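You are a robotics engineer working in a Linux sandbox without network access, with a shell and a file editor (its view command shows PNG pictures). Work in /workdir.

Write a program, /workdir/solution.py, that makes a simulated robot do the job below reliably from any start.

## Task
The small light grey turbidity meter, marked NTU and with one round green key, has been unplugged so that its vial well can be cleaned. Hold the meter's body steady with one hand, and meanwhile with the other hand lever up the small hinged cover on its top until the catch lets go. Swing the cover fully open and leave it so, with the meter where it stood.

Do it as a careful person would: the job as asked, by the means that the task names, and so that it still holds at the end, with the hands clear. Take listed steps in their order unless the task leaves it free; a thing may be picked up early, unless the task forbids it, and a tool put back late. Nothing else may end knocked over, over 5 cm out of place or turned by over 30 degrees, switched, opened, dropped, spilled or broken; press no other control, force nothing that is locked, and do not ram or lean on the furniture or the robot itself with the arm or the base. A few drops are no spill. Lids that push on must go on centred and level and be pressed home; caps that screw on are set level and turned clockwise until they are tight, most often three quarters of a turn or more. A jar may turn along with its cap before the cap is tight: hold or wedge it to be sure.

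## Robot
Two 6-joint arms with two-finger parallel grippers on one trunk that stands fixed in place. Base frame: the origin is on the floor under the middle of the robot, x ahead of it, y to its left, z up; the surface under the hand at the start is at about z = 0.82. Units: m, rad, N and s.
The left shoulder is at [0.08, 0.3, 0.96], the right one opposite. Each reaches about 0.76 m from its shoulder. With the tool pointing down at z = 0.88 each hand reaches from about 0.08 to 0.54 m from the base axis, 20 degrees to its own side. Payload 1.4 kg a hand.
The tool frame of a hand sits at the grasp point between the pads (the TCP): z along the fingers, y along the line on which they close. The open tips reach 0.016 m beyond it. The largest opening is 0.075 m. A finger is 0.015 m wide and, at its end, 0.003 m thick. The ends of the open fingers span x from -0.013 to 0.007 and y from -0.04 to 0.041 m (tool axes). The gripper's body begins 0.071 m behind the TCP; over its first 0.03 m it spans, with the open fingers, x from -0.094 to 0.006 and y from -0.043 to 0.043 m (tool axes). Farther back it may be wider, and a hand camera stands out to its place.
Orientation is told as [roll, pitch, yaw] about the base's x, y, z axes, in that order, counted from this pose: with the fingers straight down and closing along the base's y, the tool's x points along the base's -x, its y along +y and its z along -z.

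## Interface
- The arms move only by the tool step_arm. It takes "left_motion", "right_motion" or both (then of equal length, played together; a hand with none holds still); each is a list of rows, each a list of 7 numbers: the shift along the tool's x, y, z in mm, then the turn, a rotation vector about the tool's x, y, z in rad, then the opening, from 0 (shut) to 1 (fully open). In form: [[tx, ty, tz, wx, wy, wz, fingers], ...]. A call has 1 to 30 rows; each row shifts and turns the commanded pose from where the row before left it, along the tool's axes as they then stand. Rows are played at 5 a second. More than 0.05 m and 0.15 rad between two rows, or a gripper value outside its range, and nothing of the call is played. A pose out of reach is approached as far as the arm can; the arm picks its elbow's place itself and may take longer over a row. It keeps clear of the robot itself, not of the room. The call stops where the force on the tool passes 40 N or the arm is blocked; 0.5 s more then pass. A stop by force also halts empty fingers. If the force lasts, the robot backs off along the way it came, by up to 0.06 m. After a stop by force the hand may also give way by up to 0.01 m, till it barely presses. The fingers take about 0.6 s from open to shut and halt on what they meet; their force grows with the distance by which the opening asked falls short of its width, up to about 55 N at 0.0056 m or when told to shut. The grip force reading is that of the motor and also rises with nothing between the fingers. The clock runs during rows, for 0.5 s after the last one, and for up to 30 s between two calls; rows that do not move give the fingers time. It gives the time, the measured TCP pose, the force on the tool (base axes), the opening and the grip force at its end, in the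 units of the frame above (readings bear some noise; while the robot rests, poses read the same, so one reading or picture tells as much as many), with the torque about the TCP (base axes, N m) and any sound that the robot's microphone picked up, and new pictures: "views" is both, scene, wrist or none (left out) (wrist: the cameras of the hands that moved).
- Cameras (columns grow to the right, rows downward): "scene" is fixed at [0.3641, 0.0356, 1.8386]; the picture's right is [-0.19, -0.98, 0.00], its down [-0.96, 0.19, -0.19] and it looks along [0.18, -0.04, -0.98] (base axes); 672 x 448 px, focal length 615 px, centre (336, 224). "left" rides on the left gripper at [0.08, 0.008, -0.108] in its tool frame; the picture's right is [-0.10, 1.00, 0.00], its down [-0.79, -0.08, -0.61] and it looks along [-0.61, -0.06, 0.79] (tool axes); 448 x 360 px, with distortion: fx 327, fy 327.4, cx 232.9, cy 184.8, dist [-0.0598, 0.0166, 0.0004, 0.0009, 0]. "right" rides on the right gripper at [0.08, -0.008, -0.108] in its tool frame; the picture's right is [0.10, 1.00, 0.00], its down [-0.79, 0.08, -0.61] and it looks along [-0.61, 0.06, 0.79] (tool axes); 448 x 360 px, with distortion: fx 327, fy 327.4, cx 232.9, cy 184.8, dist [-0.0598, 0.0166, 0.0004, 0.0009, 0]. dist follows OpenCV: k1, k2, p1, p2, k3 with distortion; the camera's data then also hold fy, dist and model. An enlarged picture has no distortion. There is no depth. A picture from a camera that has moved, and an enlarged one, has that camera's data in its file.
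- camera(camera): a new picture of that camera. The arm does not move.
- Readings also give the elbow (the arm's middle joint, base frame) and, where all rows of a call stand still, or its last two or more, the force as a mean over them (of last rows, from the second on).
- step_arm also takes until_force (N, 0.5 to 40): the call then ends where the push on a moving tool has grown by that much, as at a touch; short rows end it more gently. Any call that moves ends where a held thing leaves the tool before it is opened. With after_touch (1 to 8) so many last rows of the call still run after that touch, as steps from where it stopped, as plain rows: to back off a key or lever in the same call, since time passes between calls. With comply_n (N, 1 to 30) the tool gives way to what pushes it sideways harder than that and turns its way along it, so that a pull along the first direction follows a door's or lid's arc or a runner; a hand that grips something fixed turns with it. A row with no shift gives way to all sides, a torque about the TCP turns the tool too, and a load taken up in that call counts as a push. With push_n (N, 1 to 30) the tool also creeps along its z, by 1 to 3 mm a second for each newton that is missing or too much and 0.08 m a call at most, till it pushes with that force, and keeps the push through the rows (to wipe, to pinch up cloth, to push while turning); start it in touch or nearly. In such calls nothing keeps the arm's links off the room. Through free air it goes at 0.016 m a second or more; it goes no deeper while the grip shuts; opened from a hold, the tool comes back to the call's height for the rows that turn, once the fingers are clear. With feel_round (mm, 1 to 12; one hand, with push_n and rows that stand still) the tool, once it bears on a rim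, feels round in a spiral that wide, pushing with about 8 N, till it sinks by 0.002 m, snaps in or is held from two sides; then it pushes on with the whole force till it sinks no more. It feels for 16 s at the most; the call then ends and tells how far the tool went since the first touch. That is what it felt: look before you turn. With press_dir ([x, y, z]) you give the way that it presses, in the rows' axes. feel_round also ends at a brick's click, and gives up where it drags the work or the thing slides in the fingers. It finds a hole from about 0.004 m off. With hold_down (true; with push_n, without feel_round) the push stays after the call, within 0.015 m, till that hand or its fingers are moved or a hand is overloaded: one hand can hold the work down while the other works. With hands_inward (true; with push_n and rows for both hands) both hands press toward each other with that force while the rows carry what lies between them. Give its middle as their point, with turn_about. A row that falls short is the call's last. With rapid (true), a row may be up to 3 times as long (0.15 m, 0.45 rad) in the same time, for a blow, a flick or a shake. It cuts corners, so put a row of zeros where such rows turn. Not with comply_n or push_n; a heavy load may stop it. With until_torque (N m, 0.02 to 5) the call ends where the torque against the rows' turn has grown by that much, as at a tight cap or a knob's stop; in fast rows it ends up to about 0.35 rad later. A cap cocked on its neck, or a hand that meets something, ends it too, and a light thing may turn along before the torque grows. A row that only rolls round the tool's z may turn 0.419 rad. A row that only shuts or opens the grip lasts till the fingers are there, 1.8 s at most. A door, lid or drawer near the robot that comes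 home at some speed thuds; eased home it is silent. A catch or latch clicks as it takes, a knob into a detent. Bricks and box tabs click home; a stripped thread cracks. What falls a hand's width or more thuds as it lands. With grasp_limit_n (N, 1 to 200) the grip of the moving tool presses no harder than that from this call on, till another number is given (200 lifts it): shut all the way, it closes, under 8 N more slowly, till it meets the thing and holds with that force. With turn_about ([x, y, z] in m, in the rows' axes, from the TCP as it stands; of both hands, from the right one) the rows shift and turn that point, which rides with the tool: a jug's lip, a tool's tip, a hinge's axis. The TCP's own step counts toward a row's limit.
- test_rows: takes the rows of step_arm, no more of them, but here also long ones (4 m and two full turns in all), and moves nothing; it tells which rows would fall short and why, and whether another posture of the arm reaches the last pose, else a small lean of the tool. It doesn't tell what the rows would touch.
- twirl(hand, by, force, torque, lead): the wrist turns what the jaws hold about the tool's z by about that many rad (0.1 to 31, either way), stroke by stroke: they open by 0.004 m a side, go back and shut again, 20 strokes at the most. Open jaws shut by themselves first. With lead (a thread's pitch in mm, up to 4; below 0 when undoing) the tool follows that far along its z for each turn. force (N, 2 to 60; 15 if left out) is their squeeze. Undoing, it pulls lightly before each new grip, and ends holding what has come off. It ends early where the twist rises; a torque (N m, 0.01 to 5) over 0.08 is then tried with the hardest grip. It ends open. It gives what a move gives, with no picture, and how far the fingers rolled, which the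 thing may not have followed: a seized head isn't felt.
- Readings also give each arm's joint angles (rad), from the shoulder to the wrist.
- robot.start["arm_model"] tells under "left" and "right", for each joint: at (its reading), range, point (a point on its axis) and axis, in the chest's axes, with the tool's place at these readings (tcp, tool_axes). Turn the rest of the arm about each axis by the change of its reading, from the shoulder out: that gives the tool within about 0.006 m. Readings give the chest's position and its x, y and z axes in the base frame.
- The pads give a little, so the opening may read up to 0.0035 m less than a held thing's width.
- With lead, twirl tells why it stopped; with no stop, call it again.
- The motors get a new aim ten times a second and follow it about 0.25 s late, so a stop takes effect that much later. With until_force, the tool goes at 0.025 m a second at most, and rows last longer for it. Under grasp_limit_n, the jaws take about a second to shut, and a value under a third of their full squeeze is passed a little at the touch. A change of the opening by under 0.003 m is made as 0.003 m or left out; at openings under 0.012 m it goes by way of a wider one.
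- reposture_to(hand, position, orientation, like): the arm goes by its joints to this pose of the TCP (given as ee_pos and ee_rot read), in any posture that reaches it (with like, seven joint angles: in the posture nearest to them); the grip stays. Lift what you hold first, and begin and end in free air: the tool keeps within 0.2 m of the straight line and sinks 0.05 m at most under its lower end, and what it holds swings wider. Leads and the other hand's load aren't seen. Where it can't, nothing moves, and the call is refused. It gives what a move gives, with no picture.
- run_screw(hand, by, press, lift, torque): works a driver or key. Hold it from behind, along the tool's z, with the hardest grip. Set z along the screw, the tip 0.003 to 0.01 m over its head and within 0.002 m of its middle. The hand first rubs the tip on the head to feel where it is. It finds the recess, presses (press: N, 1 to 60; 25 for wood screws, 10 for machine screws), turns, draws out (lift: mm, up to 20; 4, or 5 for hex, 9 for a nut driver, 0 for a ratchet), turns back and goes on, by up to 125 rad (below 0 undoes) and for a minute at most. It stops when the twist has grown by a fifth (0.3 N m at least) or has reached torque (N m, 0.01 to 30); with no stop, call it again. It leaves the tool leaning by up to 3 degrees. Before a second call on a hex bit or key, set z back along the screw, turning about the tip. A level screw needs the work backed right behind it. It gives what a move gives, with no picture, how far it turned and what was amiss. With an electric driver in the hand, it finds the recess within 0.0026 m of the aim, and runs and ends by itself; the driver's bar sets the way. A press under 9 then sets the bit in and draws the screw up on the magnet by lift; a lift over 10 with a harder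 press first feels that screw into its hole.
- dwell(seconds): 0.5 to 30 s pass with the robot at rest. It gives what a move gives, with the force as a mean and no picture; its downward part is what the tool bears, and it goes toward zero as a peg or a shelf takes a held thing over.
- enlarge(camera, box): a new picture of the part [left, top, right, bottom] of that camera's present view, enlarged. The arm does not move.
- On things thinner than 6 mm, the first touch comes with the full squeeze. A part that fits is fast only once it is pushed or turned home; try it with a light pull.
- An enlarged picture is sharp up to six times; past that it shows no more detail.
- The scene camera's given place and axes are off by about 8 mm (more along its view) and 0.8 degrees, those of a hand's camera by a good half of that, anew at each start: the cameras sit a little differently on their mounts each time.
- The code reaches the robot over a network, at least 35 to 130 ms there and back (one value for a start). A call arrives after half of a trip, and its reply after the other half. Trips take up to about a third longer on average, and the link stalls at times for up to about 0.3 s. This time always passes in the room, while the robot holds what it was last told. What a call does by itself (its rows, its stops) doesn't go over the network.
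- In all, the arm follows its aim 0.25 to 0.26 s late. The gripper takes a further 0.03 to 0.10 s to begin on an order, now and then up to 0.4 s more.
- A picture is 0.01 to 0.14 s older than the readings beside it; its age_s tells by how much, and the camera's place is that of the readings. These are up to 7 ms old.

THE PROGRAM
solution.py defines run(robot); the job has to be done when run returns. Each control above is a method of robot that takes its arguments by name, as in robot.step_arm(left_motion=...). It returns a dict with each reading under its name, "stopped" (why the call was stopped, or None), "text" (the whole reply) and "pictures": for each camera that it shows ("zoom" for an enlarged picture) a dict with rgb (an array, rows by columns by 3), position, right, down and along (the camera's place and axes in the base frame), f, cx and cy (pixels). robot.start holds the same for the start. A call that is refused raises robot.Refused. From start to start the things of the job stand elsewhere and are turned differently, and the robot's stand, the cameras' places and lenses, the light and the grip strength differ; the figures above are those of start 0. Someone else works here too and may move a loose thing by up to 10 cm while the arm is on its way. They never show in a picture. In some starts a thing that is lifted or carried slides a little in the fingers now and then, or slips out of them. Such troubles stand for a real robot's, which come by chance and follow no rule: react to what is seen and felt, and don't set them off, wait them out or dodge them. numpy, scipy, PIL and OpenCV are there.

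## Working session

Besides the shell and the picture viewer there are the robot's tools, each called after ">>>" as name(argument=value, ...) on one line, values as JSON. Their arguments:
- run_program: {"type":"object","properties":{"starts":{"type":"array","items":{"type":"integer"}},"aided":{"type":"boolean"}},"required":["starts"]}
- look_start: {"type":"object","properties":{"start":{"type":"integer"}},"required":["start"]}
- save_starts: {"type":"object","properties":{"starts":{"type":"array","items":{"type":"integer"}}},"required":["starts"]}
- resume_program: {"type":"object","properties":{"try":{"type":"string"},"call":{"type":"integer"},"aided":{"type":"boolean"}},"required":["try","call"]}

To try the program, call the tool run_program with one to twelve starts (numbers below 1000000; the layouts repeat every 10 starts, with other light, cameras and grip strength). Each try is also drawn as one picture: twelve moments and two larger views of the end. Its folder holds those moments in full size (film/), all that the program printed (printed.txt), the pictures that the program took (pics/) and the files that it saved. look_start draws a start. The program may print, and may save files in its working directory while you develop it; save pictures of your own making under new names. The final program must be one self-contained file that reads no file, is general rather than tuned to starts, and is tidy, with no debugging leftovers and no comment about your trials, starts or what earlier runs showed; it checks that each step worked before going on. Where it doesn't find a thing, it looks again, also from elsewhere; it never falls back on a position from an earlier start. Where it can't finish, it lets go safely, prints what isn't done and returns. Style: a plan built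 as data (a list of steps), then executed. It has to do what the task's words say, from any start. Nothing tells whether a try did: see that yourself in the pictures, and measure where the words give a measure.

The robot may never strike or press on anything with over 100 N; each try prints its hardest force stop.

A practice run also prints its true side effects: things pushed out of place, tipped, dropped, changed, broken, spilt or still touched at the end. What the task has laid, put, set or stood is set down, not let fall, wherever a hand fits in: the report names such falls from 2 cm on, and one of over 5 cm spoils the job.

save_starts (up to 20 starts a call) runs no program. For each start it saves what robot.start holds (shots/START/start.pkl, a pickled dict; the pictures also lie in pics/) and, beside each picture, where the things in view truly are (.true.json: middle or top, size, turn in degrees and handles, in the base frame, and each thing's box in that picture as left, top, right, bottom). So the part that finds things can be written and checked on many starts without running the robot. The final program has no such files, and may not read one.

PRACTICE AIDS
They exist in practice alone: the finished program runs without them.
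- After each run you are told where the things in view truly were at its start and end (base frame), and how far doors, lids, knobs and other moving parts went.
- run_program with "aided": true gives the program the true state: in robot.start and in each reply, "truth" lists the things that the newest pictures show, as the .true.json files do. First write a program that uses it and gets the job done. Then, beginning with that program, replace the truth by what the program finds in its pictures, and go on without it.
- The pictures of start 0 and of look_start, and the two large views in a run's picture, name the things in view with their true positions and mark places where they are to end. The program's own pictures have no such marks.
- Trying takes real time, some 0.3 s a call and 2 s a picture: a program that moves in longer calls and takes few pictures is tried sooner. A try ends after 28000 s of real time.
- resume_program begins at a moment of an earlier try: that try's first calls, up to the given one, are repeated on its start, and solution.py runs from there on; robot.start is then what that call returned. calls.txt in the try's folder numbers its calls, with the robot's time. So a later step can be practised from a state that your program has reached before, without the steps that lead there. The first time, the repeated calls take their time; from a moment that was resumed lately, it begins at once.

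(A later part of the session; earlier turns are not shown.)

```bash
cd /workdir && cat src/c_plan.py
```

```text
# ---------------------------------------------------------------- what the arms keep clear of

DISPENSER_PARTS = [  # capsules: from, to, radius
    ((0, 0, 0), (0, 0, 0.125), 0.07), ((0, 0, 0.14), (0, 0, 0.34), 0.036),
    ((0, 0, SPOUT_TOP), (SPOUT_LENGTH, 0, SPOUT_TOP), 0.007),
    ((SPOUT_LENGTH, 0, SPOUT_TOP), (SPOUT_LENGTH, 0, SPOUT_TIP), 0.006)]
FOOTPRINT = np.array([[-0.1, -0.125, -1], [0.1, 0.125, 1]])
COVER_SWEEP = np.array([[-0.035, 0.02, 0.085], [0.035, 0.165, 0.175]])
TRUNK = np.array([[-1, -0.4, 0], [0.14, 0.4, 1.0]])
DISPENSER_MARGIN, METER_MARGIN, ARM_MARGIN, JOINT_MARGIN = 0.03, 0.035, 0.03, 0.1


def capsule_distance(points, a, b, radius):
    a, span = np.array(a), np.subtract(b, a)
    share = np.clip((points - a) @ span / (span @ span), 0, 1)
    return np.linalg.norm(points - a - share[..., None] * span, axis=-1) - radius


def cover_distances(local, angle):
    """Distances from points in the meter frame to the cover and to its bow handle."""
    points = apply(inverse(cover_pose(angle)), local)
    return box_distance(points, COVER), box_distance(points, BOW)


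def arm_distance(spheres, others):
    """Least distance from each posture of one arm to any of some postures of the other."""
    others = others.reshape(-1, len(RADII), 3)
    between = cdist(spheres.reshape(-1, 3), others.reshape(-1, 3)) - np.tile(RADII, len(others))
    return (between.min(-1).reshape(spheres.shape[:-1]) - RADII).min(-1)


class Room:
    """The bench as last seen. A gap is the distance left beyond the safety margin, so it should be positive."""

    def __init__(self, right_y, left_y):
        self.meter, self.angle, self.dispenser = None, 0.0, None
        # Tall instruments may stand outside the lane between the hands' first places.
        self.sides = [np.array([[0.36, left_y + 0.06, 0], [2, 2, 1.06]]),
                      np.array([[0.36, -2, 0], [2, right_y - 0.05, 1.06]])]

    def dispenser_gap(self, spheres):
        if self.dispenser is None:
            return np.ones(spheres.shape[:-2])
        local = apply(inverse(self.dispenser), spheres)
        distance = np.min([capsule_distance(local, *part) for part in DISPENSER_PARTS], 0)
        return (distance - RADII).min(-1) - DISPENSER_MARGIN

    def bench_gap(self, spheres):
        """Gap to everything but the meter: the dispenser, low glassware, the sides and the trunk."""
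        distance = np.min([box_distance(spheres, box) for box in self.sides], 0)
        distance[..., :-2] = np.minimum(distance, box_distance(spheres, TRUNK))[..., :-2]
        away = 1.0 if self.meter is None else box_distance(apply(inverse(self.meter), spheres), FOOTPRINT)
        floor = BENCH_Z + np.interp(away, [-0.005, 0, 0.1, 0.15], [0, 0.065, 0.065, 0.125])
        distance = np.minimum(distance, spheres[..., 2] - floor)
        return np.minimum((distance - RADII).min(-1), self.dispenser_gap(spheres))

    def meter_gap(self, spheres):
        if self.meter is None:
            return np.ones(spheres.shape[:-2])
        local = apply(inverse(self.meter), spheres)
        distance = np.min([body_distance(local), *cover_distances(local, self.angle)], 0)
        return (distance - RADII).min(-1) - METER_MARGIN


JOINT_WEIGHTS = np.array([1.0, 1.0, 0.8, 0.6, 0.5, 0.25])


def find_route(arm, room, start, goal, opening, other):
    """Tool poses along a free way between two postures (a lazily checked roadmap), or None."""
    def gap(q):
        spheres = arm.spheres(q, opening)
        limits = np.minimum(q - arm.range[:, 0], arm.range[:, 1] - q).min(-1)
        limits = np.minimum(limits, arm.joints(arm.chain(q)[0])[1]) - JOINT_MARGIN
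        return np.stack([room.bench_gap(spheres), room.meter_gap(spheres), 0.1 * limits,
                         arm_distance(spheres, other) - ARM_MARGIN], -1)

    ends = np.array([start, goal])
    end_gaps = gap(ends) - 0.003

    def free(q):
        allowed = end_gaps[:, None] + 0.03 * cdist(ends * JOINT_WEIGHTS, q * JOINT_WEIGHTS)[..., None]
        return (gap(q) >= np.minimum(allowed.min(0), 0)).all(-1)

    def between(i, j):
        return np.linspace(nodes[i], nodes[j], int(np.linalg.norm((nodes[i] - nodes[j]) * JOINT_WEIGHTS) / 0.03) + 2)

    rng = np.random.default_rng(0)
    for count in (0, 300, 1000):
        samples = start + rng.random((count, 1)) * (goal - start)
        samples += rng.normal(size=(count, 6)) * rng.uniform(0.05, 0.35, (count, 1)) / JOINT_WEIGHTS
        nodes = np.r_[ends, samples[free(samples)]] if count else ends
        lengths = cdist(nodes * JOINT_WEIGHTS, nodes * JOINT_WEIGHTS) ** 1.3 + 0.1
        for _ in range(400):
            before = dijkstra(lengths, indices=1, return_predecessors=True)[1]
            if before[0] < 0:
                break
            edges = [(0, before[0])]
            while edges[-1][1] != 1:
                edges.append((edges[-1][1], before[edges[-1][1]]))
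            blocked = [(i, j) for i, j in edges if not free(between(i, j)).all()]
            if not blocked:
                return arm.chain(np.concatenate([between(i, j)[1:] for i, j in edges]))[0]
            for i, j in blocked:
                lengths[i, j] = lengths[j, i] = 0
    return None


def way_up(arm, room, start, rise):
    """The finger opening and least sideways shift with which a hand can rise straight past the dispenser."""
    def gap(opening, shift):
        path = shifted(start, shift * start[:3, 1] + np.linspace(0, rise, 10)[:, None] * UP)
        return min(room.dispenser_gap(arm.spheres(arm.joints(path)[0], opening)).min(), -0.006)

    ways = [(FULL_OPENING, 0.0)] + [(0.0, shift) for shift in np.linspace(-0.04, 0.04, 17)]
    return max(ways, key=lambda way: gap(*way) - 0.1 * abs(way[1]))


# ---------------------------------------------------------------- ways to hold the body and to move the cover

UP = np.array([0.0, 0.0, 1.0])
FINGERTIP = np.array([0.0, 0.0, 0.016])
GRIP_POINT = np.array([-0.005, 0.0, 0.006])
APPROACH_OPENING, RELEASE_OPENING = 0.030, 0.024
PUSHABLE = np.radians(27)
HOVER = 0.012
HOLD_SPOTS = [(on_panel(s * x, y), cost) for s in (-1, 1) for x, y, cost in (
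    (0.066, -0.045, 0.0), (0.074, -0.022, 0.15), (0.078, -0.062, 0.15), (0.080, -0.100, 0.5))]
HOLD_SPOTS += [(np.array([s * 0.079, y, DECK_Z]), 0.9) for s in (-1, 1) for y in (0.045, 0.09)]
KEYS = np.array([on_panel(x, -0.0928) for x in (-0.04, 0.04)])
LANDMARKS = np.array([[s * x, y, z] for s in (-1, 1) for x, y, z in (
    (0.054, 0.006, 0.085), (0.054, 0.114, 0.085), (0.1, 0.0, 0.083), (0.1, 0.125, DECK_Z),
    on_panel(0.053, -0.03), on_panel(0.053, -0.068), on_panel(0.1, -0.125))])
BOW_POINTS = np.concatenate([np.linspace(a, b, 5) for a, b in BOW_LINES])
SHUT_FINGER_EDGES = np.array([[[x0, s * 0.003, 0.016], [x1, s * 0.018, -0.04]]
                              for s in (-1, 1) for x0, x1 in ((0.006, 0.009), (-0.005, -0.055))])

# A candidate path of one hand, as tool poses in the meter frame: standoff, ready, the poses at work, back,
# standoff. With it go the arm's spheres along it, and the cover's angle at its end.
Option = namedtuple("Option", "kind hand path spheres end cost")


def combinations(*values):
    return [v.ravel() for v in np.meshgrid(*values, indexing="ij")]


def shortfall(value, wanted):
    return np.maximum(1 - value / wanted, 0)


def downward_orientations(room):
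    """Tool orientations, in the meter frame, with the fingers down or leaning away from the robot."""
    heading, lean, roll = map(np.radians, combinations(range(-90, 91, 15), range(10, 61, 10), range(-100, 101, 20)))
    return room.meter[:3, :3].T @ rot(2, heading) @ rot(1, -lean) @ POINTING_DOWN @ rot(2, roll), lean


def landmarks_in_view(T):
    rays = unit(apply(inverse(T), LANDMARKS) - CAMERA_AT)
    return ((rays @ CAMERA_ALONG > 0.85) & (rays[..., 0] > -0.7)).sum(-1)


def best_options(kind, arm, room, paths, end, cost, opening, meter_gap, count):
    """The cheapest few unlike paths that the arm can follow freely."""
    q, spare = arm.joints(room.meter @ paths)
    spare = spare.min(-1)
    keep = (spare > JOINT_MARGIN) & np.isfinite(cost)
    paths, cost = paths[keep], (cost + 2 * shortfall(spare, 0.4) ** 2)[keep]
    spheres = arm.spheres(q[keep], opening)
    wide = np.minimum(room.bench_gap(spheres).min(-1), room.meter_gap(spheres[:, 0])) + 0.012
    close = meter_gap(apply(inverse(room.meter), spheres))
    cost = (cost + 2 * shortfall(wide, 0.025) ** 2 + shortfall(close, 0.008) ** 2
            + shortfall(landmarks_in_view(paths[:, 0]), 5))
    places = np.concatenate([0.1 * paths[..., :3, :3], paths[..., :3, 3:]], -1)[:, [1, -2]].reshape(len(paths), 24)
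    return [Option(kind, arm.name, paths[i], spheres[i], end, cost[i])
            for i in best_apart(np.where((wide > 0) & (close > 0), -cost, -np.inf), places, count, 0.04)]


def hold_options(arm, room):
    """Shut fingertips over a bare spot of the body."""
    R, lean = downward_orientations(room)
    turn, spot = combinations(range(len(R)), range(len(HOLD_SPOTS)))
    places, costs = map(np.array, zip(*HOLD_SPOTS))
    heights = np.array([0.1, 0.045, HOVER, 0.045, 0.1])[:, None] * UP
    paths = pose(R[turn, None], (places[spot] - R[turn] @ FINGERTIP)[:, None] + heights)
    margin = np.where(NEAR_TIP, 0.008, 0.02) + RADII

    def meter_gap(local):
        keys = np.linalg.norm(local[..., None, :] - KEYS, axis=-1).min(-1) - 0.03 - RADII
        sweep = box_distance(local, COVER_SWEEP) - 0.02 - RADII
        body = body_distance(local) - margin
        return np.min([keys, sweep, np.where(NEAR_TIP & (body > 0), 1, body)], 0).min((-1, -2))

    cost = costs[spot] + 0.6 * lean[turn] ** 2
    return best_options("hold", arm, room, paths, room.angle, cost, 0.0, meter_gap, 200)


def grip_options(arm, room, end):
    """The bar pinched and carried along its arc up to an angle."""
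    flip, slant, first, slip = combinations([0, np.pi], np.radians(np.arange(-70, 71, 10)),
                                            np.radians(np.arange(-65, 66, 5)), np.linspace(0, 1.4, 8))
    angles = np.linspace(room.angle, end, 8)
    tilt = first[:, None] - slip[:, None] * (angles - angles[0])
    R = rot(0, -tilt) @ (rot(1, slant) @ rot(2, flip) @ POINTING_DOWN)[:, None]
    on_cover = pose(R, BAR - R @ GRIP_POINT)
    bow = apply(inverse(on_cover), BOW_POINTS)
    on_pad = (bow[..., 2] < 0.021) & (bow[..., 0] < 0.012) & (bow[..., 0] - 0.92 * bow[..., 2] > -0.027)
    prying = np.where(on_pad, np.abs(bow[..., 1]), 0).max((-1, -2))
    arc = cover_pose(angles) @ on_cover
    ready, back = (shifted(T, -0.03 * T[..., :3, 2]) for T in (arc[:, :1], arc[:, -1:]))
    standoffs = [shifted(T, 0.03 * UP - 0.01 * T[..., :3, 2]) for T in (ready, back)]
    paths = np.concatenate([standoffs[0], ready, arc, back, standoffs[1]], 1)
    cost = (0.7 * (tilt[:, 0] ** 2 + tilt[:, -1] ** 2) + 0.3 * (tilt[:, 0] - tilt[:, -1]) ** 2 + 0.3 * slant ** 2
            + 150 * prying + np.interp(end, [PUSHABLE, 0.9, FULLY_OPEN], [3.0, 1.8, 0]))
    openings = np.r_[[APPROACH_OPENING] * 3, [2 * BAR_RADIUS] * (len(angles) - 2), [RELEASE_OPENING] * 3]

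    def meter_gap(local):
        cover, handle = cover_distances(local, np.pad(angles, 2, "edge"))
        distance = np.min([body_distance(local) - 0.008, cover, np.where(NEAR_TIP, 1, handle)], 0)
        return (distance - RADII - np.where(NEAR_TIP, 0.002, 0.006)).min((-1, -2))

    cost[prying > 0.009] = np.inf
    return best_options("grip", arm, room, paths, end, cost, openings, meter_gap, 15)


def push_options(arm, room):
    """Shut fingers driven against the raised cover's underside."""
    R, lean = downward_orientations(room)
    angles = np.linspace(room.angle, FULLY_OPEN, 6)
    corners = apply(cover_pose(angles), [[0, COVER[0, 1], z] for z in COVER[:, 2]])
    edges = np.einsum("kij,ecj->keci", R, SHUT_FINGER_EDGES)[:, None]
    tips, along = edges[..., 0, :], edges[..., 1, :] - edges[..., 0, :]
    z = np.maximum(corners[:, 0, 2] - 0.022, TOWER[1, 2] + 0.018) - tips[..., 2].min(-1)
    lift = (z[..., None] + tips[..., 2] - PIVOT[2]) * np.cos(angles)[:, None]
    plate = PIVOT[1] + (COVER[1, 2] - 0.003 - PIVOT[2] - lift) / np.sin(angles)[:, None]
    y = (plate - tips[..., 1]).min(-1)
    for corner in np.moveaxis(corners, 1, 0):
        share = (corner[:, 2:] - z[..., None] - tips[..., 2]) / (along[..., 2] + 1e-9)
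        touch = corner[:, 1:2] - tips[..., 1] - share * along[..., 1]
        y = np.minimum(y, np.where((share >= 0) & (share <= 1), touch, 1).min(-1))
    places = np.stack([0 * y, y, z], -1)
    depth = np.maximum(y + tips[..., 1].max(-1) - corners[:, 0, 1], 0)
    back = np.stack([0 * y, -depth - 0.018, 0 * y], -1)
    ready, done = places[:, 0] + back[:, 0], places[:, -1] + back[:, -1]
    away = np.array([0, -0.02, 0.05])
    paths = pose(R[:, None], np.stack([ready + away, ready, *np.moveaxis(places, 1, 0), done, done + away], 1))
    cost = 0.4 * lean ** 2 + R[:, 0, 2] ** 2 + 4 * np.minimum(R[:, 1, 2], 0) ** 2
    touching = np.pad(np.ones(len(angles), bool), 2)[:, None] & ON_FINGER

    def meter_gap(local):
        cover = np.min(cover_distances(local, np.pad(angles, 2, "edge")), 0)
        return (np.minimum(body_distance(local), np.where(touching, 1, cover)) - RADII - 0.008).min((-1, -2))

    return best_options("push", arm, room, paths, FULLY_OPEN, cost, 0.0, meter_gap, 30)


def choose_stroke_and_hold(arms, room, tried):
    """The best way for one hand to open the cover further, with a hold for the other hand that leaves it room."""
    ends = [end for end in np.radians([90, 48, 35]) if end > room.angle + 0.3]
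    strokes = [option for arm in arms for end in ends for option in grip_options(arm, room, end)]
    if room.angle > PUSHABLE:
        strokes += [option for arm in arms for option in push_options(arm, room)]
    holds = {arm.name: hold_options(arm, room) for arm in arms}

    def cost(option):
        likeness = [np.exp(-np.abs(old.path[1] - option.path[1]).sum()) for old in tried
                    if (old.kind, old.hand) == (option.kind, option.hand)]
        return option.cost + 0.8 * sum(likeness)

    best, least = None, np.inf
    for stroke in sorted(strokes, key=cost):
        for options in (holds[name] for name in holds if name != stroke.hand):
            options = [hold for hold in options if cost(stroke) + hold.cost < least]
            if options:
                gaps = arm_distance(np.array([hold.spheres[2] for hold in options]), stroke.spheres) - ARM_MARGIN
                totals = cost(stroke) + np.array([cost(hold) for hold in options]) + 1.5 * shortfall(gaps, 0.03)
                totals[gaps < 0] = np.inf
                if totals.min() < least:
                    best, least = (stroke, options[totals.argmin()]), totals.min()
    return best
```

```bash
cd /workdir && cat src/d_run.py src/z_debug.py
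```

```text
# ---------------------------------------------------------------- the robot

BRISK, GENTLE = 0.02, 0.005  # metres a row
HOLD_FORCE, PINCH_FORCE, BUMP_FORCE = 12.0, 20.0, 22.0
OPEN_ENOUGH = np.radians(87)
ROUNDS = 8


class Setback(Exception):
    """A step did not go as planned."""


def rows_along(path, opening, pace):
    """step_arm rows that lead evenly through some tool poses."""
    turns, places = Rotation.from_matrix(path[:, :3, :3]), path[:, :3, 3]
    effort = np.maximum(np.linalg.norm(np.diff(places, axis=0), axis=1) / pace,
                        (turns[:-1].inv() * turns[1:]).magnitude() / min(0.1, 12 * pace))
    marks = np.r_[0, np.cumsum(effort + 1e-6)]
    times = np.linspace(0, marks[-1], int(marks[-1]) + 2)
    turns = Slerp(marks, turns)(times)
    places = np.stack([np.interp(times, marks, column) for column in places.T], -1)
    return np.c_[1000 * turns[:-1].inv().apply(np.diff(places, axis=0)), (turns[:-1].inv() * turns[1:]).as_rotvec(),
                 np.full(len(times) - 1, opening / FULL_OPENING)].tolist()


class Link:
    """Calls the robot and keeps its newest readings."""

    def __init__(self, robot):
        self.robot, self.readings = robot, dict(robot.start)

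    def call(self, control, **arguments):
        try:
            reply = getattr(self.robot, control)(**arguments)
        except self.robot.Refused as refusal:
            raise Setback(f"{control} was refused: {refusal}")
        self.readings.update(reply)
        return reply

    def view(self, camera):
        return View(self.call("camera", camera=camera)["pictures"][camera])


class Hand:
    """One arm with its gripper and camera. Its poses are the motors' readings, corrected by what its camera saw."""

    def __init__(self, name, link):
        self.name, self.link, self.arm = name, link, Arm(name, link.readings)
        self.opening = FULL_OPENING
        self.mount = inverse(self.read_pose()) @ View(link.readings["pictures"][name]).camera
        heading = np.arctan2(self.reading("ee_pos")[1] - self.arm.base[1], 0.3)
        self.rest_posture = np.array([self.arm.side * heading, -0.7, 2.4, 0.45, np.pi / 2, 0.0])
        self.task = None
        self.forget_sighting()

    def forget_sighting(self):
        self.turn_error, self.place_error, self.doubt = np.eye(3), np.zeros(3), 1.0

    def reading(self, what):
        return np.array(self.link.readings[f"{self.name}_{what}"])

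    def read_pose(self):
        return pose(Rotation.from_euler("xyz", self.reading("ee_rot")).as_matrix() @ POINTING_DOWN,
                    self.reading("ee_pos"))

    def pose(self):
        T = self.read_pose()
        return pose(self.turn_error @ T[:3, :3], T[:3, 3] + self.place_error)

    def correct(self, true_pose):
        T = self.read_pose()
        self.turn_error, self.place_error = true_pose[:3, :3] @ T[:3, :3].T, true_pose[:3, 3] - T[:3, 3]
        self.doubt = 0.4

    def spheres(self):
        links = self.arm.chain(np.delete(self.reading("joint angles"), 2))[1]
        return np.r_[gripper_spheres(self.pose(), self.reading("width")), links]

    def still(self, count):
        return [[0, 0, 0, 0, 0, 0, self.opening / FULL_OPENING]] * count

    def play(self, rows, **options):
        for first in range(0, len(rows), 30):
            reply = self.link.call("step_arm", **{f"{self.name}_motion": rows[first:first + 30]}, **options)
            if reply["stopped"]:
                raise Setback(f"the {self.name} hand was stopped: {reply['stopped']}")

    def move(self, poses, pace, start=None, **options):
        """Moves the hand's aim as from start (by default, where the hand is) through some poses."""
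        path = np.concatenate([[self.pose() if start is None else start], np.reshape(poses, (-1, 4, 4))])
        path = pose(self.turn_error.T @ path[:, :3, :3], path[:, :3, 3])
        self.play(rows_along(path, self.opening, pace) + self.still(1), **options)

    def shift(self, shifts, pace):
        self.move(shifted(self.pose(), shifts), pace)

    def settle(self, target, within):
        """Makes up for the joints' sag and friction."""
        for _ in range(4):
            T = self.pose()
            if np.linalg.norm(T[:3, 3] - target[:3, 3]) < within and np.linalg.norm(turn_between(T, target)) < 0.04:
                return
            self.move(target, GENTLE)
        if np.linalg.norm(self.pose()[:3, 3] - target[:3, 3]) > within + 0.005:
            raise Setback(f"the {self.name} hand does not get to its place")

    def set_fingers(self, opening):
        if opening != self.opening:
            self.opening = opening
            self.play(self.still(5), grasp_limit_n=PINCH_FORCE)


# ---------------------------------------------------------------- the steps

class Job:
    """The steps that plans are made of. Each raises a Setback if it did not work."""

    def __init__(self, robot):
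        self.link = Link(robot)
        self.hands = {name: Hand(name, self.link) for name in HANDS}
        self.room = Room(*(self.hands[name].reading("ee_pos")[1] for name in ("right", "left")))

    def execute(self, steps):
        for step, *arguments in steps:
            step(self, *arguments)

    def other(self, hand):
        return next(other for other in self.hands.values() if other is not hand)

    def hide_arms(self, view, margin):
        for hand in self.hands.values():
            for centres, radii in limbs(hand.spheres()):
                view.hide(centres, radii + margin)
        return view

    def hand_view(self, hand):
        """A picture from the hand's camera, with the fingers and the other arm masked."""
        view = self.link.view(hand.name)
        view.camera = hand.pose() @ hand.mount
        for centres, radii in limbs(hand.spheres())[:2] + limbs(self.other(hand).spheres()):
            view.hide(centres, radii + 0.002)
        return view

    def look_for_dispenser(self, view):
        dispenser = find_dispenser(view)
        if dispenser is not None:
            self.room.dispenser = dispenser

    def look_around(self):
        self.look_for_dispenser(self.hide_arms(self.link.view("scene"), 0.0))

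    def rise(self, hand):
        """Lifts a hand from its first place between the glassware."""
        start = hand.pose()
        rise = max(BENCH_Z + 0.18 - start[2, 3], 0)
        opening, sideways = way_up(hand.arm, self.room, start, rise)
        hand.set_fingers(opening)
        aside = sideways * start[:3, 1]
        hand.shift([0.6 * aside, aside + 0.015 * UP], GENTLE)
        hand.move(shifted(start, aside + rise * UP), BRISK)

    def travel(self, hand, posture):
        route = find_route(hand.arm, self.room, hand.arm.joints(hand.pose())[0], posture,
                           hand.opening, self.other(hand).spheres())
        if route is None:
            raise Setback(f"the {hand.name} hand has no free way")
        hand.move(route, BRISK)

    def rest(self, hand):
        if np.linalg.norm(hand.pose()[:3, 3] - hand.arm.chain(hand.rest_posture)[0][:3, 3]) > 0.03:
            self.travel(hand, hand.rest_posture)
        hand.forget_sighting()

    def calibrate_camera(self, hand):
        hand.set_fingers(FULL_OPENING)
        mount, quality = calibrate_mount(self.link.view(hand.name), hand.mount, hand.reading("width"))
        if quality > 0.35:
            hand.mount = mount

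    def survey(self):
        """Finds the meter, the dispenser and the cover's angle with the scene camera."""
        view = self.hide_arms(self.link.view("scene"), 0.005)
        self.look_for_dispenser(view)
        body = search_meter(view, SEARCH_AREA, self.room.angle)
        if body is None or body.support < 0.45:
            raise Setback("the meter is not found")
        middle = view.project(apply(inverse(body.camera) @ body.meter, [[0, 0.04, 0.09]]))[0]
        half = view.size / 4
        corner = np.clip(middle - half, 0, view.size - 2 * half)
        box = [int(v) for v in (*corner, *(corner + 2 * half))]
        zoom = View(self.link.call("enlarge", camera="scene", box=box)["pictures"]["zoom"])
        cover = sight_cover(self.hide_arms(zoom, 0.005), body)
        self.room.meter = body.meter
        self.room.angle = min(cover.angle, FULLY_OPEN) if cover.angle > 0.07 else 0.0

    def confirm_meter(self):
        """Notices if the meter has been moved since the survey."""
        view, meter = self.hide_arms(self.link.view("scene"), 0.005), self.room.meter
        there = Sighting(view, view.camera, meter, self.room.angle, SCENE_DOUBT)
        found = search_meter(view, meter[:2, 3:] + [-0.13, 0.13], self.room.angle)
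        if found is None or found.score < there.score:
            found = there
        moved = np.abs(found.meter - meter)[:2] / [0.08, 0.08, 1, 0.015]
        if found.support > 0.55 and len(found.matched) > 100 and moved.max() > 1:
            self.room.meter = found.meter
            raise Setback("the meter has been moved")

    def come_over(self, hand, option, opening):
        """Brings a hand to the standoff of its task."""
        hand.set_fingers(opening)
        hand.task = option
        self.travel(hand, hand.arm.joints(self.room.meter @ option.path[0])[0])

    def sight(self, hand):
        """Corrects a hand's pose by its camera's picture of the meter."""
        room = self.room
        for attempt in range(2):
            if attempt:
                hand.doubt = 1.0
                if room.meter_gap(hand.spheres()) > -0.015:
                    hand.shift(0.02 * UP - 0.01 * hand.pose()[:3, 2], GENTLE)
            view = self.hand_view(hand)
            seen = sight_from_hand(view, view.camera, room.meter, room.angle, hand.doubt, 0.05 if room.angle else 0.005)
            if seen is not None and seen.support > 0.45 and len(seen.matched) > 40:
                hand.correct(seen.camera @ inverse(hand.mount))
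                return
        raise Setback(f"the {hand.name} camera does not find the meter")

    def approach(self, hand, target, within):
        target = self.room.meter @ target
        hand.move(target, GENTLE, until_force=BUMP_FORCE)
        hand.settle(target, within)

    def hold_down(self, hand):
        """Presses the fingertips on the body and leaves them pressing."""
        for _ in range(2):
            hand.play(hand.still(15), push_n=HOLD_FORCE, hold_down=True, press_dir=(-hand.read_pose()[2, :3]).tolist())
            if self.is_holding(hand):
                return
        raise Setback(f"the {hand.name} hand does not bear on the meter")

    def is_holding(self, hand):
        tip = apply(inverse(self.room.meter) @ hand.pose(), [FINGERTIP])
        return abs(body_distance(tip)[0]) < 0.015 and hand.reading("force")[2] > 0.4 * HOLD_FORCE

    def check_hold(self, hand):
        if not self.is_holding(hand):
            self.hold_down(hand)

    def pinch(self, hand):
        hand.set_fingers(0.0)
        hand.play(hand.still(2))
        self.check_pinch(hand)

    def check_pinch(self, hand):
        if not 0.004 < hand.reading("width") < 0.022:
            raise Setback("the handle is not between the fingers")

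    def swing(self, hand, option):
        """Carries the cover along its arc, then makes up for the arm's lag: to the stop, if that is the aim."""
        work = self.room.meter @ option.path[2:-2]
        onward = unit(work[-1, :3, 3] - work[-2, :3, 3])
        goal = 0.014 if option.end >= FULLY_OPEN else -0.002
        first_angle = self.room.angle

        def ahead():
            return (hand.pose()[:3, 3] - work[-1, :3, 3]) @ onward

        try:
            hand.move(work, GENTLE, start=work[0] if option.kind == "grip" else None)
            lead, stalls = 0.0, 0
            while ahead() < goal and stalls < 2 and lead < 0.04:
                before = ahead()
                hand.shift(0.005 * onward, GENTLE)
                lead += 0.005
                stalls = stalls + 1 if ahead() - before < 0.002 else 0
            hand.shift(-max(lead - ahead() - 0.003, 0) * onward, GENTLE)
        finally:
            nearest = np.linalg.norm(work[:, :3, 3] - hand.pose()[:3, 3], axis=1).argmin()
            self.room.angle = np.linspace(first_angle, option.end, len(work))[nearest]

    def withdraw(self, hand):
        """Lets go and backs away from the meter, from any point of the hand's task."""
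        task, hand.task = hand.task, None
        if task is None or self.room.meter_gap(hand.spheres()) > -0.01:
            return
        if task.kind == "grip":
            hand.set_fingers(max(hand.opening, RELEASE_OPENING))
        last, back, standoff = task.path[-3:]
        first_leg = hand.pose()[:3, :3] @ (inverse(last) @ back)[:3, 3]
        second_leg = self.room.meter[:3, :3] @ (standoff - back)[:3, 3]
        hand.shift([first_leg, first_leg + second_leg], 2 * GENTLE)


# ---------------------------------------------------------------- the plans

def preparation(hands):
    steps = [(Job.look_around,)]
    for hand in hands:
        steps += [(Job.rise, hand), (Job.rest, hand), (Job.calibrate_camera, hand)]
    return steps


def opening_plan(holder, hold, mover, stroke):
    steps = [
        (Job.come_over, holder, hold, 0.0),
        (Job.confirm_meter,),
        (Job.sight, holder),
        (Job.approach, holder, hold.path[1], 0.008),
        (Job.confirm_meter,),
        (Job.sight, holder),
        (Job.approach, holder, hold.path[2], 0.004),
        (Job.hold_down, holder),
        (Job.come_over, mover, stroke, APPROACH_OPENING if stroke.kind == "grip" else 0.0),
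        (Job.sight, mover),
        (Job.approach, mover, stroke.path[1], 0.003),
        (Job.sight, mover),
    ]
    if stroke.kind == "grip":
        return steps + [
            (Job.approach, mover, stroke.path[1], 0.003),
            (Job.approach, mover, stroke.path[2], 0.002),
            (Job.sight, mover),
            (Job.approach, mover, stroke.path[2], 0.002),
            (Job.check_hold, holder),
            (Job.pinch, mover),
            (Job.swing, mover, stroke),
            (Job.check_pinch, mover),
        ]
    return steps + [
        (Job.check_hold, holder),
        (Job.swing, mover, stroke),
    ]


def clearing_plan(hands):
    """The hand that moved the cover leaves first, the holding hand last."""
    order = sorted(hands, key=lambda hand: hand.task is not None and hand.task.kind == "hold")
    return [(step, hand) for hand in order for step in (Job.withdraw, Job.rest)]


def attempt(job, steps):
    """Executes a plan and tells whether all of it worked."""
    try:
        job.execute(steps)
        return True
    except Setback as setback:
        print(f"Setback: {setback}.")
        return False


def run(robot):
    job = Job(robot)
    hands, tried = list(job.hands.values()), []
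    attempt(job, preparation(hands))
    for rounds_left in range(ROUNDS, -1, -1):
        if not attempt(job, clearing_plan(hands) + [(Job.survey,)]):
            continue
        if job.room.angle >= OPEN_ENOUGH:
            print("The cover is fully open and the hands are clear.")
            return
        choice = choose_stroke_and_hold([hand.arm for hand in hands], job.room, tried) if rounds_left else None
        if choice is None:
            break
        stroke, hold = choice
        tried += choice
        attempt(job, opening_plan(job.hands[hold.hand], hold, job.hands[stroke.hand], stroke))
    print(f"Not done: the cover was last seen open by {np.degrees(job.room.angle):.0f} of 90 degrees.")


# ======== dev only
import pickle as _pk, time as _tm
np.set_printoptions(precision=3, suppress=True, linewidth=220)
_LOG = []
_truth = {}
_call0 = Link.call
def _call(self, control, **a):
    r = _call0(self, control, **a)
    _LOG.append((control, {k: v for k, v in a.items()}, {k: v for k, v in r.items() if k != 'pictures'}))
    for x in r.get('truth') or []: _truth[x['name']] = x
    ex = [l for l in r['text'].split('\n') if l.strip() and not l.startswith(('left_', 'right_', 'chest', 'time')) and 'joints allow' not in l]
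    if control == 'step_arm' and ex: print('      #', len(_LOG), ' | '.join(ex)[:300])
    return r
Link.call = _call
def _ang(M): return np.degrees(np.arctan2(M[1, 0], M[0, 0]))
def _exec(self, steps):
    for step, *args in steps:
        t = _tm.process_time(); note = ''
        try:
            step(self, *args)
        finally:
            h = args[0] if args else None
            n = step.__name__
            if n in ('survey', 'confirm_meter') and self.room.meter is not None:
                note = f'meter {self.room.meter[:2,3]} {_ang(self.room.meter):.1f} angle {np.degrees(self.room.angle):.1f} disp {None if self.room.dispenser is None else (self.room.dispenser[:2,3], round(_ang(self.room.dispenser)))}'
                if _truth: note += f" TRUE {_truth.get('turbidity meter', {}).get('centre')} lid {_truth.get('turbidity meter lid', {}).get('now')}"
            elif n == 'approach':
                note = f'miss {((h.pose() - self.room.meter @ args[1])[:3,3] * 1000).round(1)}'
            elif n == 'sight':
                note = f'perr {(h.place_error * 1000).round(1)} rerr {np.degrees(Rotation.from_matrix(h.turn_error).as_rotvec()).round(1)}'
            elif n in ('hold_down', 'check_hold'):
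                note = f"tip {apply(inverse(self.room.meter) @ h.pose(), [FINGERTIP])[0]} d {body_distance(apply(inverse(self.room.meter) @ h.pose(), [FINGERTIP]))} F {h.reading('force')}"
            elif n in ('pinch', 'check_pinch', 'swing'):
                note = f"w {h.reading('width')} F {h.reading('force')} holdF {self.other(h).reading('force')} angle {np.degrees(self.room.angle):.0f}"
            elif n == 'come_over':
                note = f"{args[1].kind} end {np.degrees(args[1].end):.0f} cost {args[1].cost:.2f} q {h.reading('joint angles')}"
            if n not in ('withdraw', 'rest', 'rise', 'look_around', 'calibrate_camera'): print(f"{len(_LOG):3d} t{self.link.readings['time_s']:.0f} cpu{_tm.process_time() - t:.1f} {n} {h.name if h else ''} {note}")
Job.execute = _exec
_SIGHTS = []
_sfh = sight_from_hand
def sight_from_hand(view, camera, meter, angle, doubt, ad):
    s = _sfh(view, camera, meter, angle, doubt, ad)
    _SIGHTS.append(dict(call=len(_LOG), camera=camera, meter=meter, angle=angle, doubt=doubt, ad=ad, hidden=view.hidden, fit=None if s is None else (s.camera, s.angle)))
    if s is not None: print(f'      sight #{len(_LOG)} n {len(s.matched)} sup {s.support:.2f} x {(s.x[:6] * 1000).round(0)} angle {np.degrees(s.angle):.1f}')
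    return s
_cm = calibrate_mount
def calibrate_mount(view, mount, opening):
    m, q = _cm(view, mount, opening); print(f'      mount #{len(_LOG)} q {q:.2f} d {((m - mount)[:3,3] * 1000).round(1)}'); return m, q
_sm = search_meter
def search_meter(view, area, angle):
    s = _sm(view, area, angle)
    if s is not None: print(f'      search #{len(_LOG)} n {len(s.matched)} sup {s.support:.2f} at {s.meter[:2,3]} {_ang(s.meter):.1f}')
    return s
_sc = sight_cover
def sight_cover(view, body):
    s = _sc(view, body); print(f'      cover #{len(_LOG)} n {len(s.matched)} sup {s.support:.2f} cover sup {s.matched[s.on_cover].mean():.2f} angle {np.degrees(s.angle):.1f}'); return s
_wu = way_up
def way_up(*a):
    r = _wu(*a); print('      way_up', r); return r
_run0 = run
def run(robot):
    import io, contextlib, traceback
    buf = io.StringIO()
    try:
        with contextlib.redirect_stdout(buf):
            try: _run0(robot)
            except Exception: print(traceback.format_exc())
    finally:
        open('debug.txt', 'w').write(buf.getvalue())
        _pk.dump((_LOG, _SIGHTS), open('log.pkl', 'wb'))
        L = buf.getvalue().split('\n')
        print('\n'.join(l[:150] for l in L if l.startswith(('Setback', 'Not done', 'The cover', 'Trace', '  File')) or 'Error' in l))
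```

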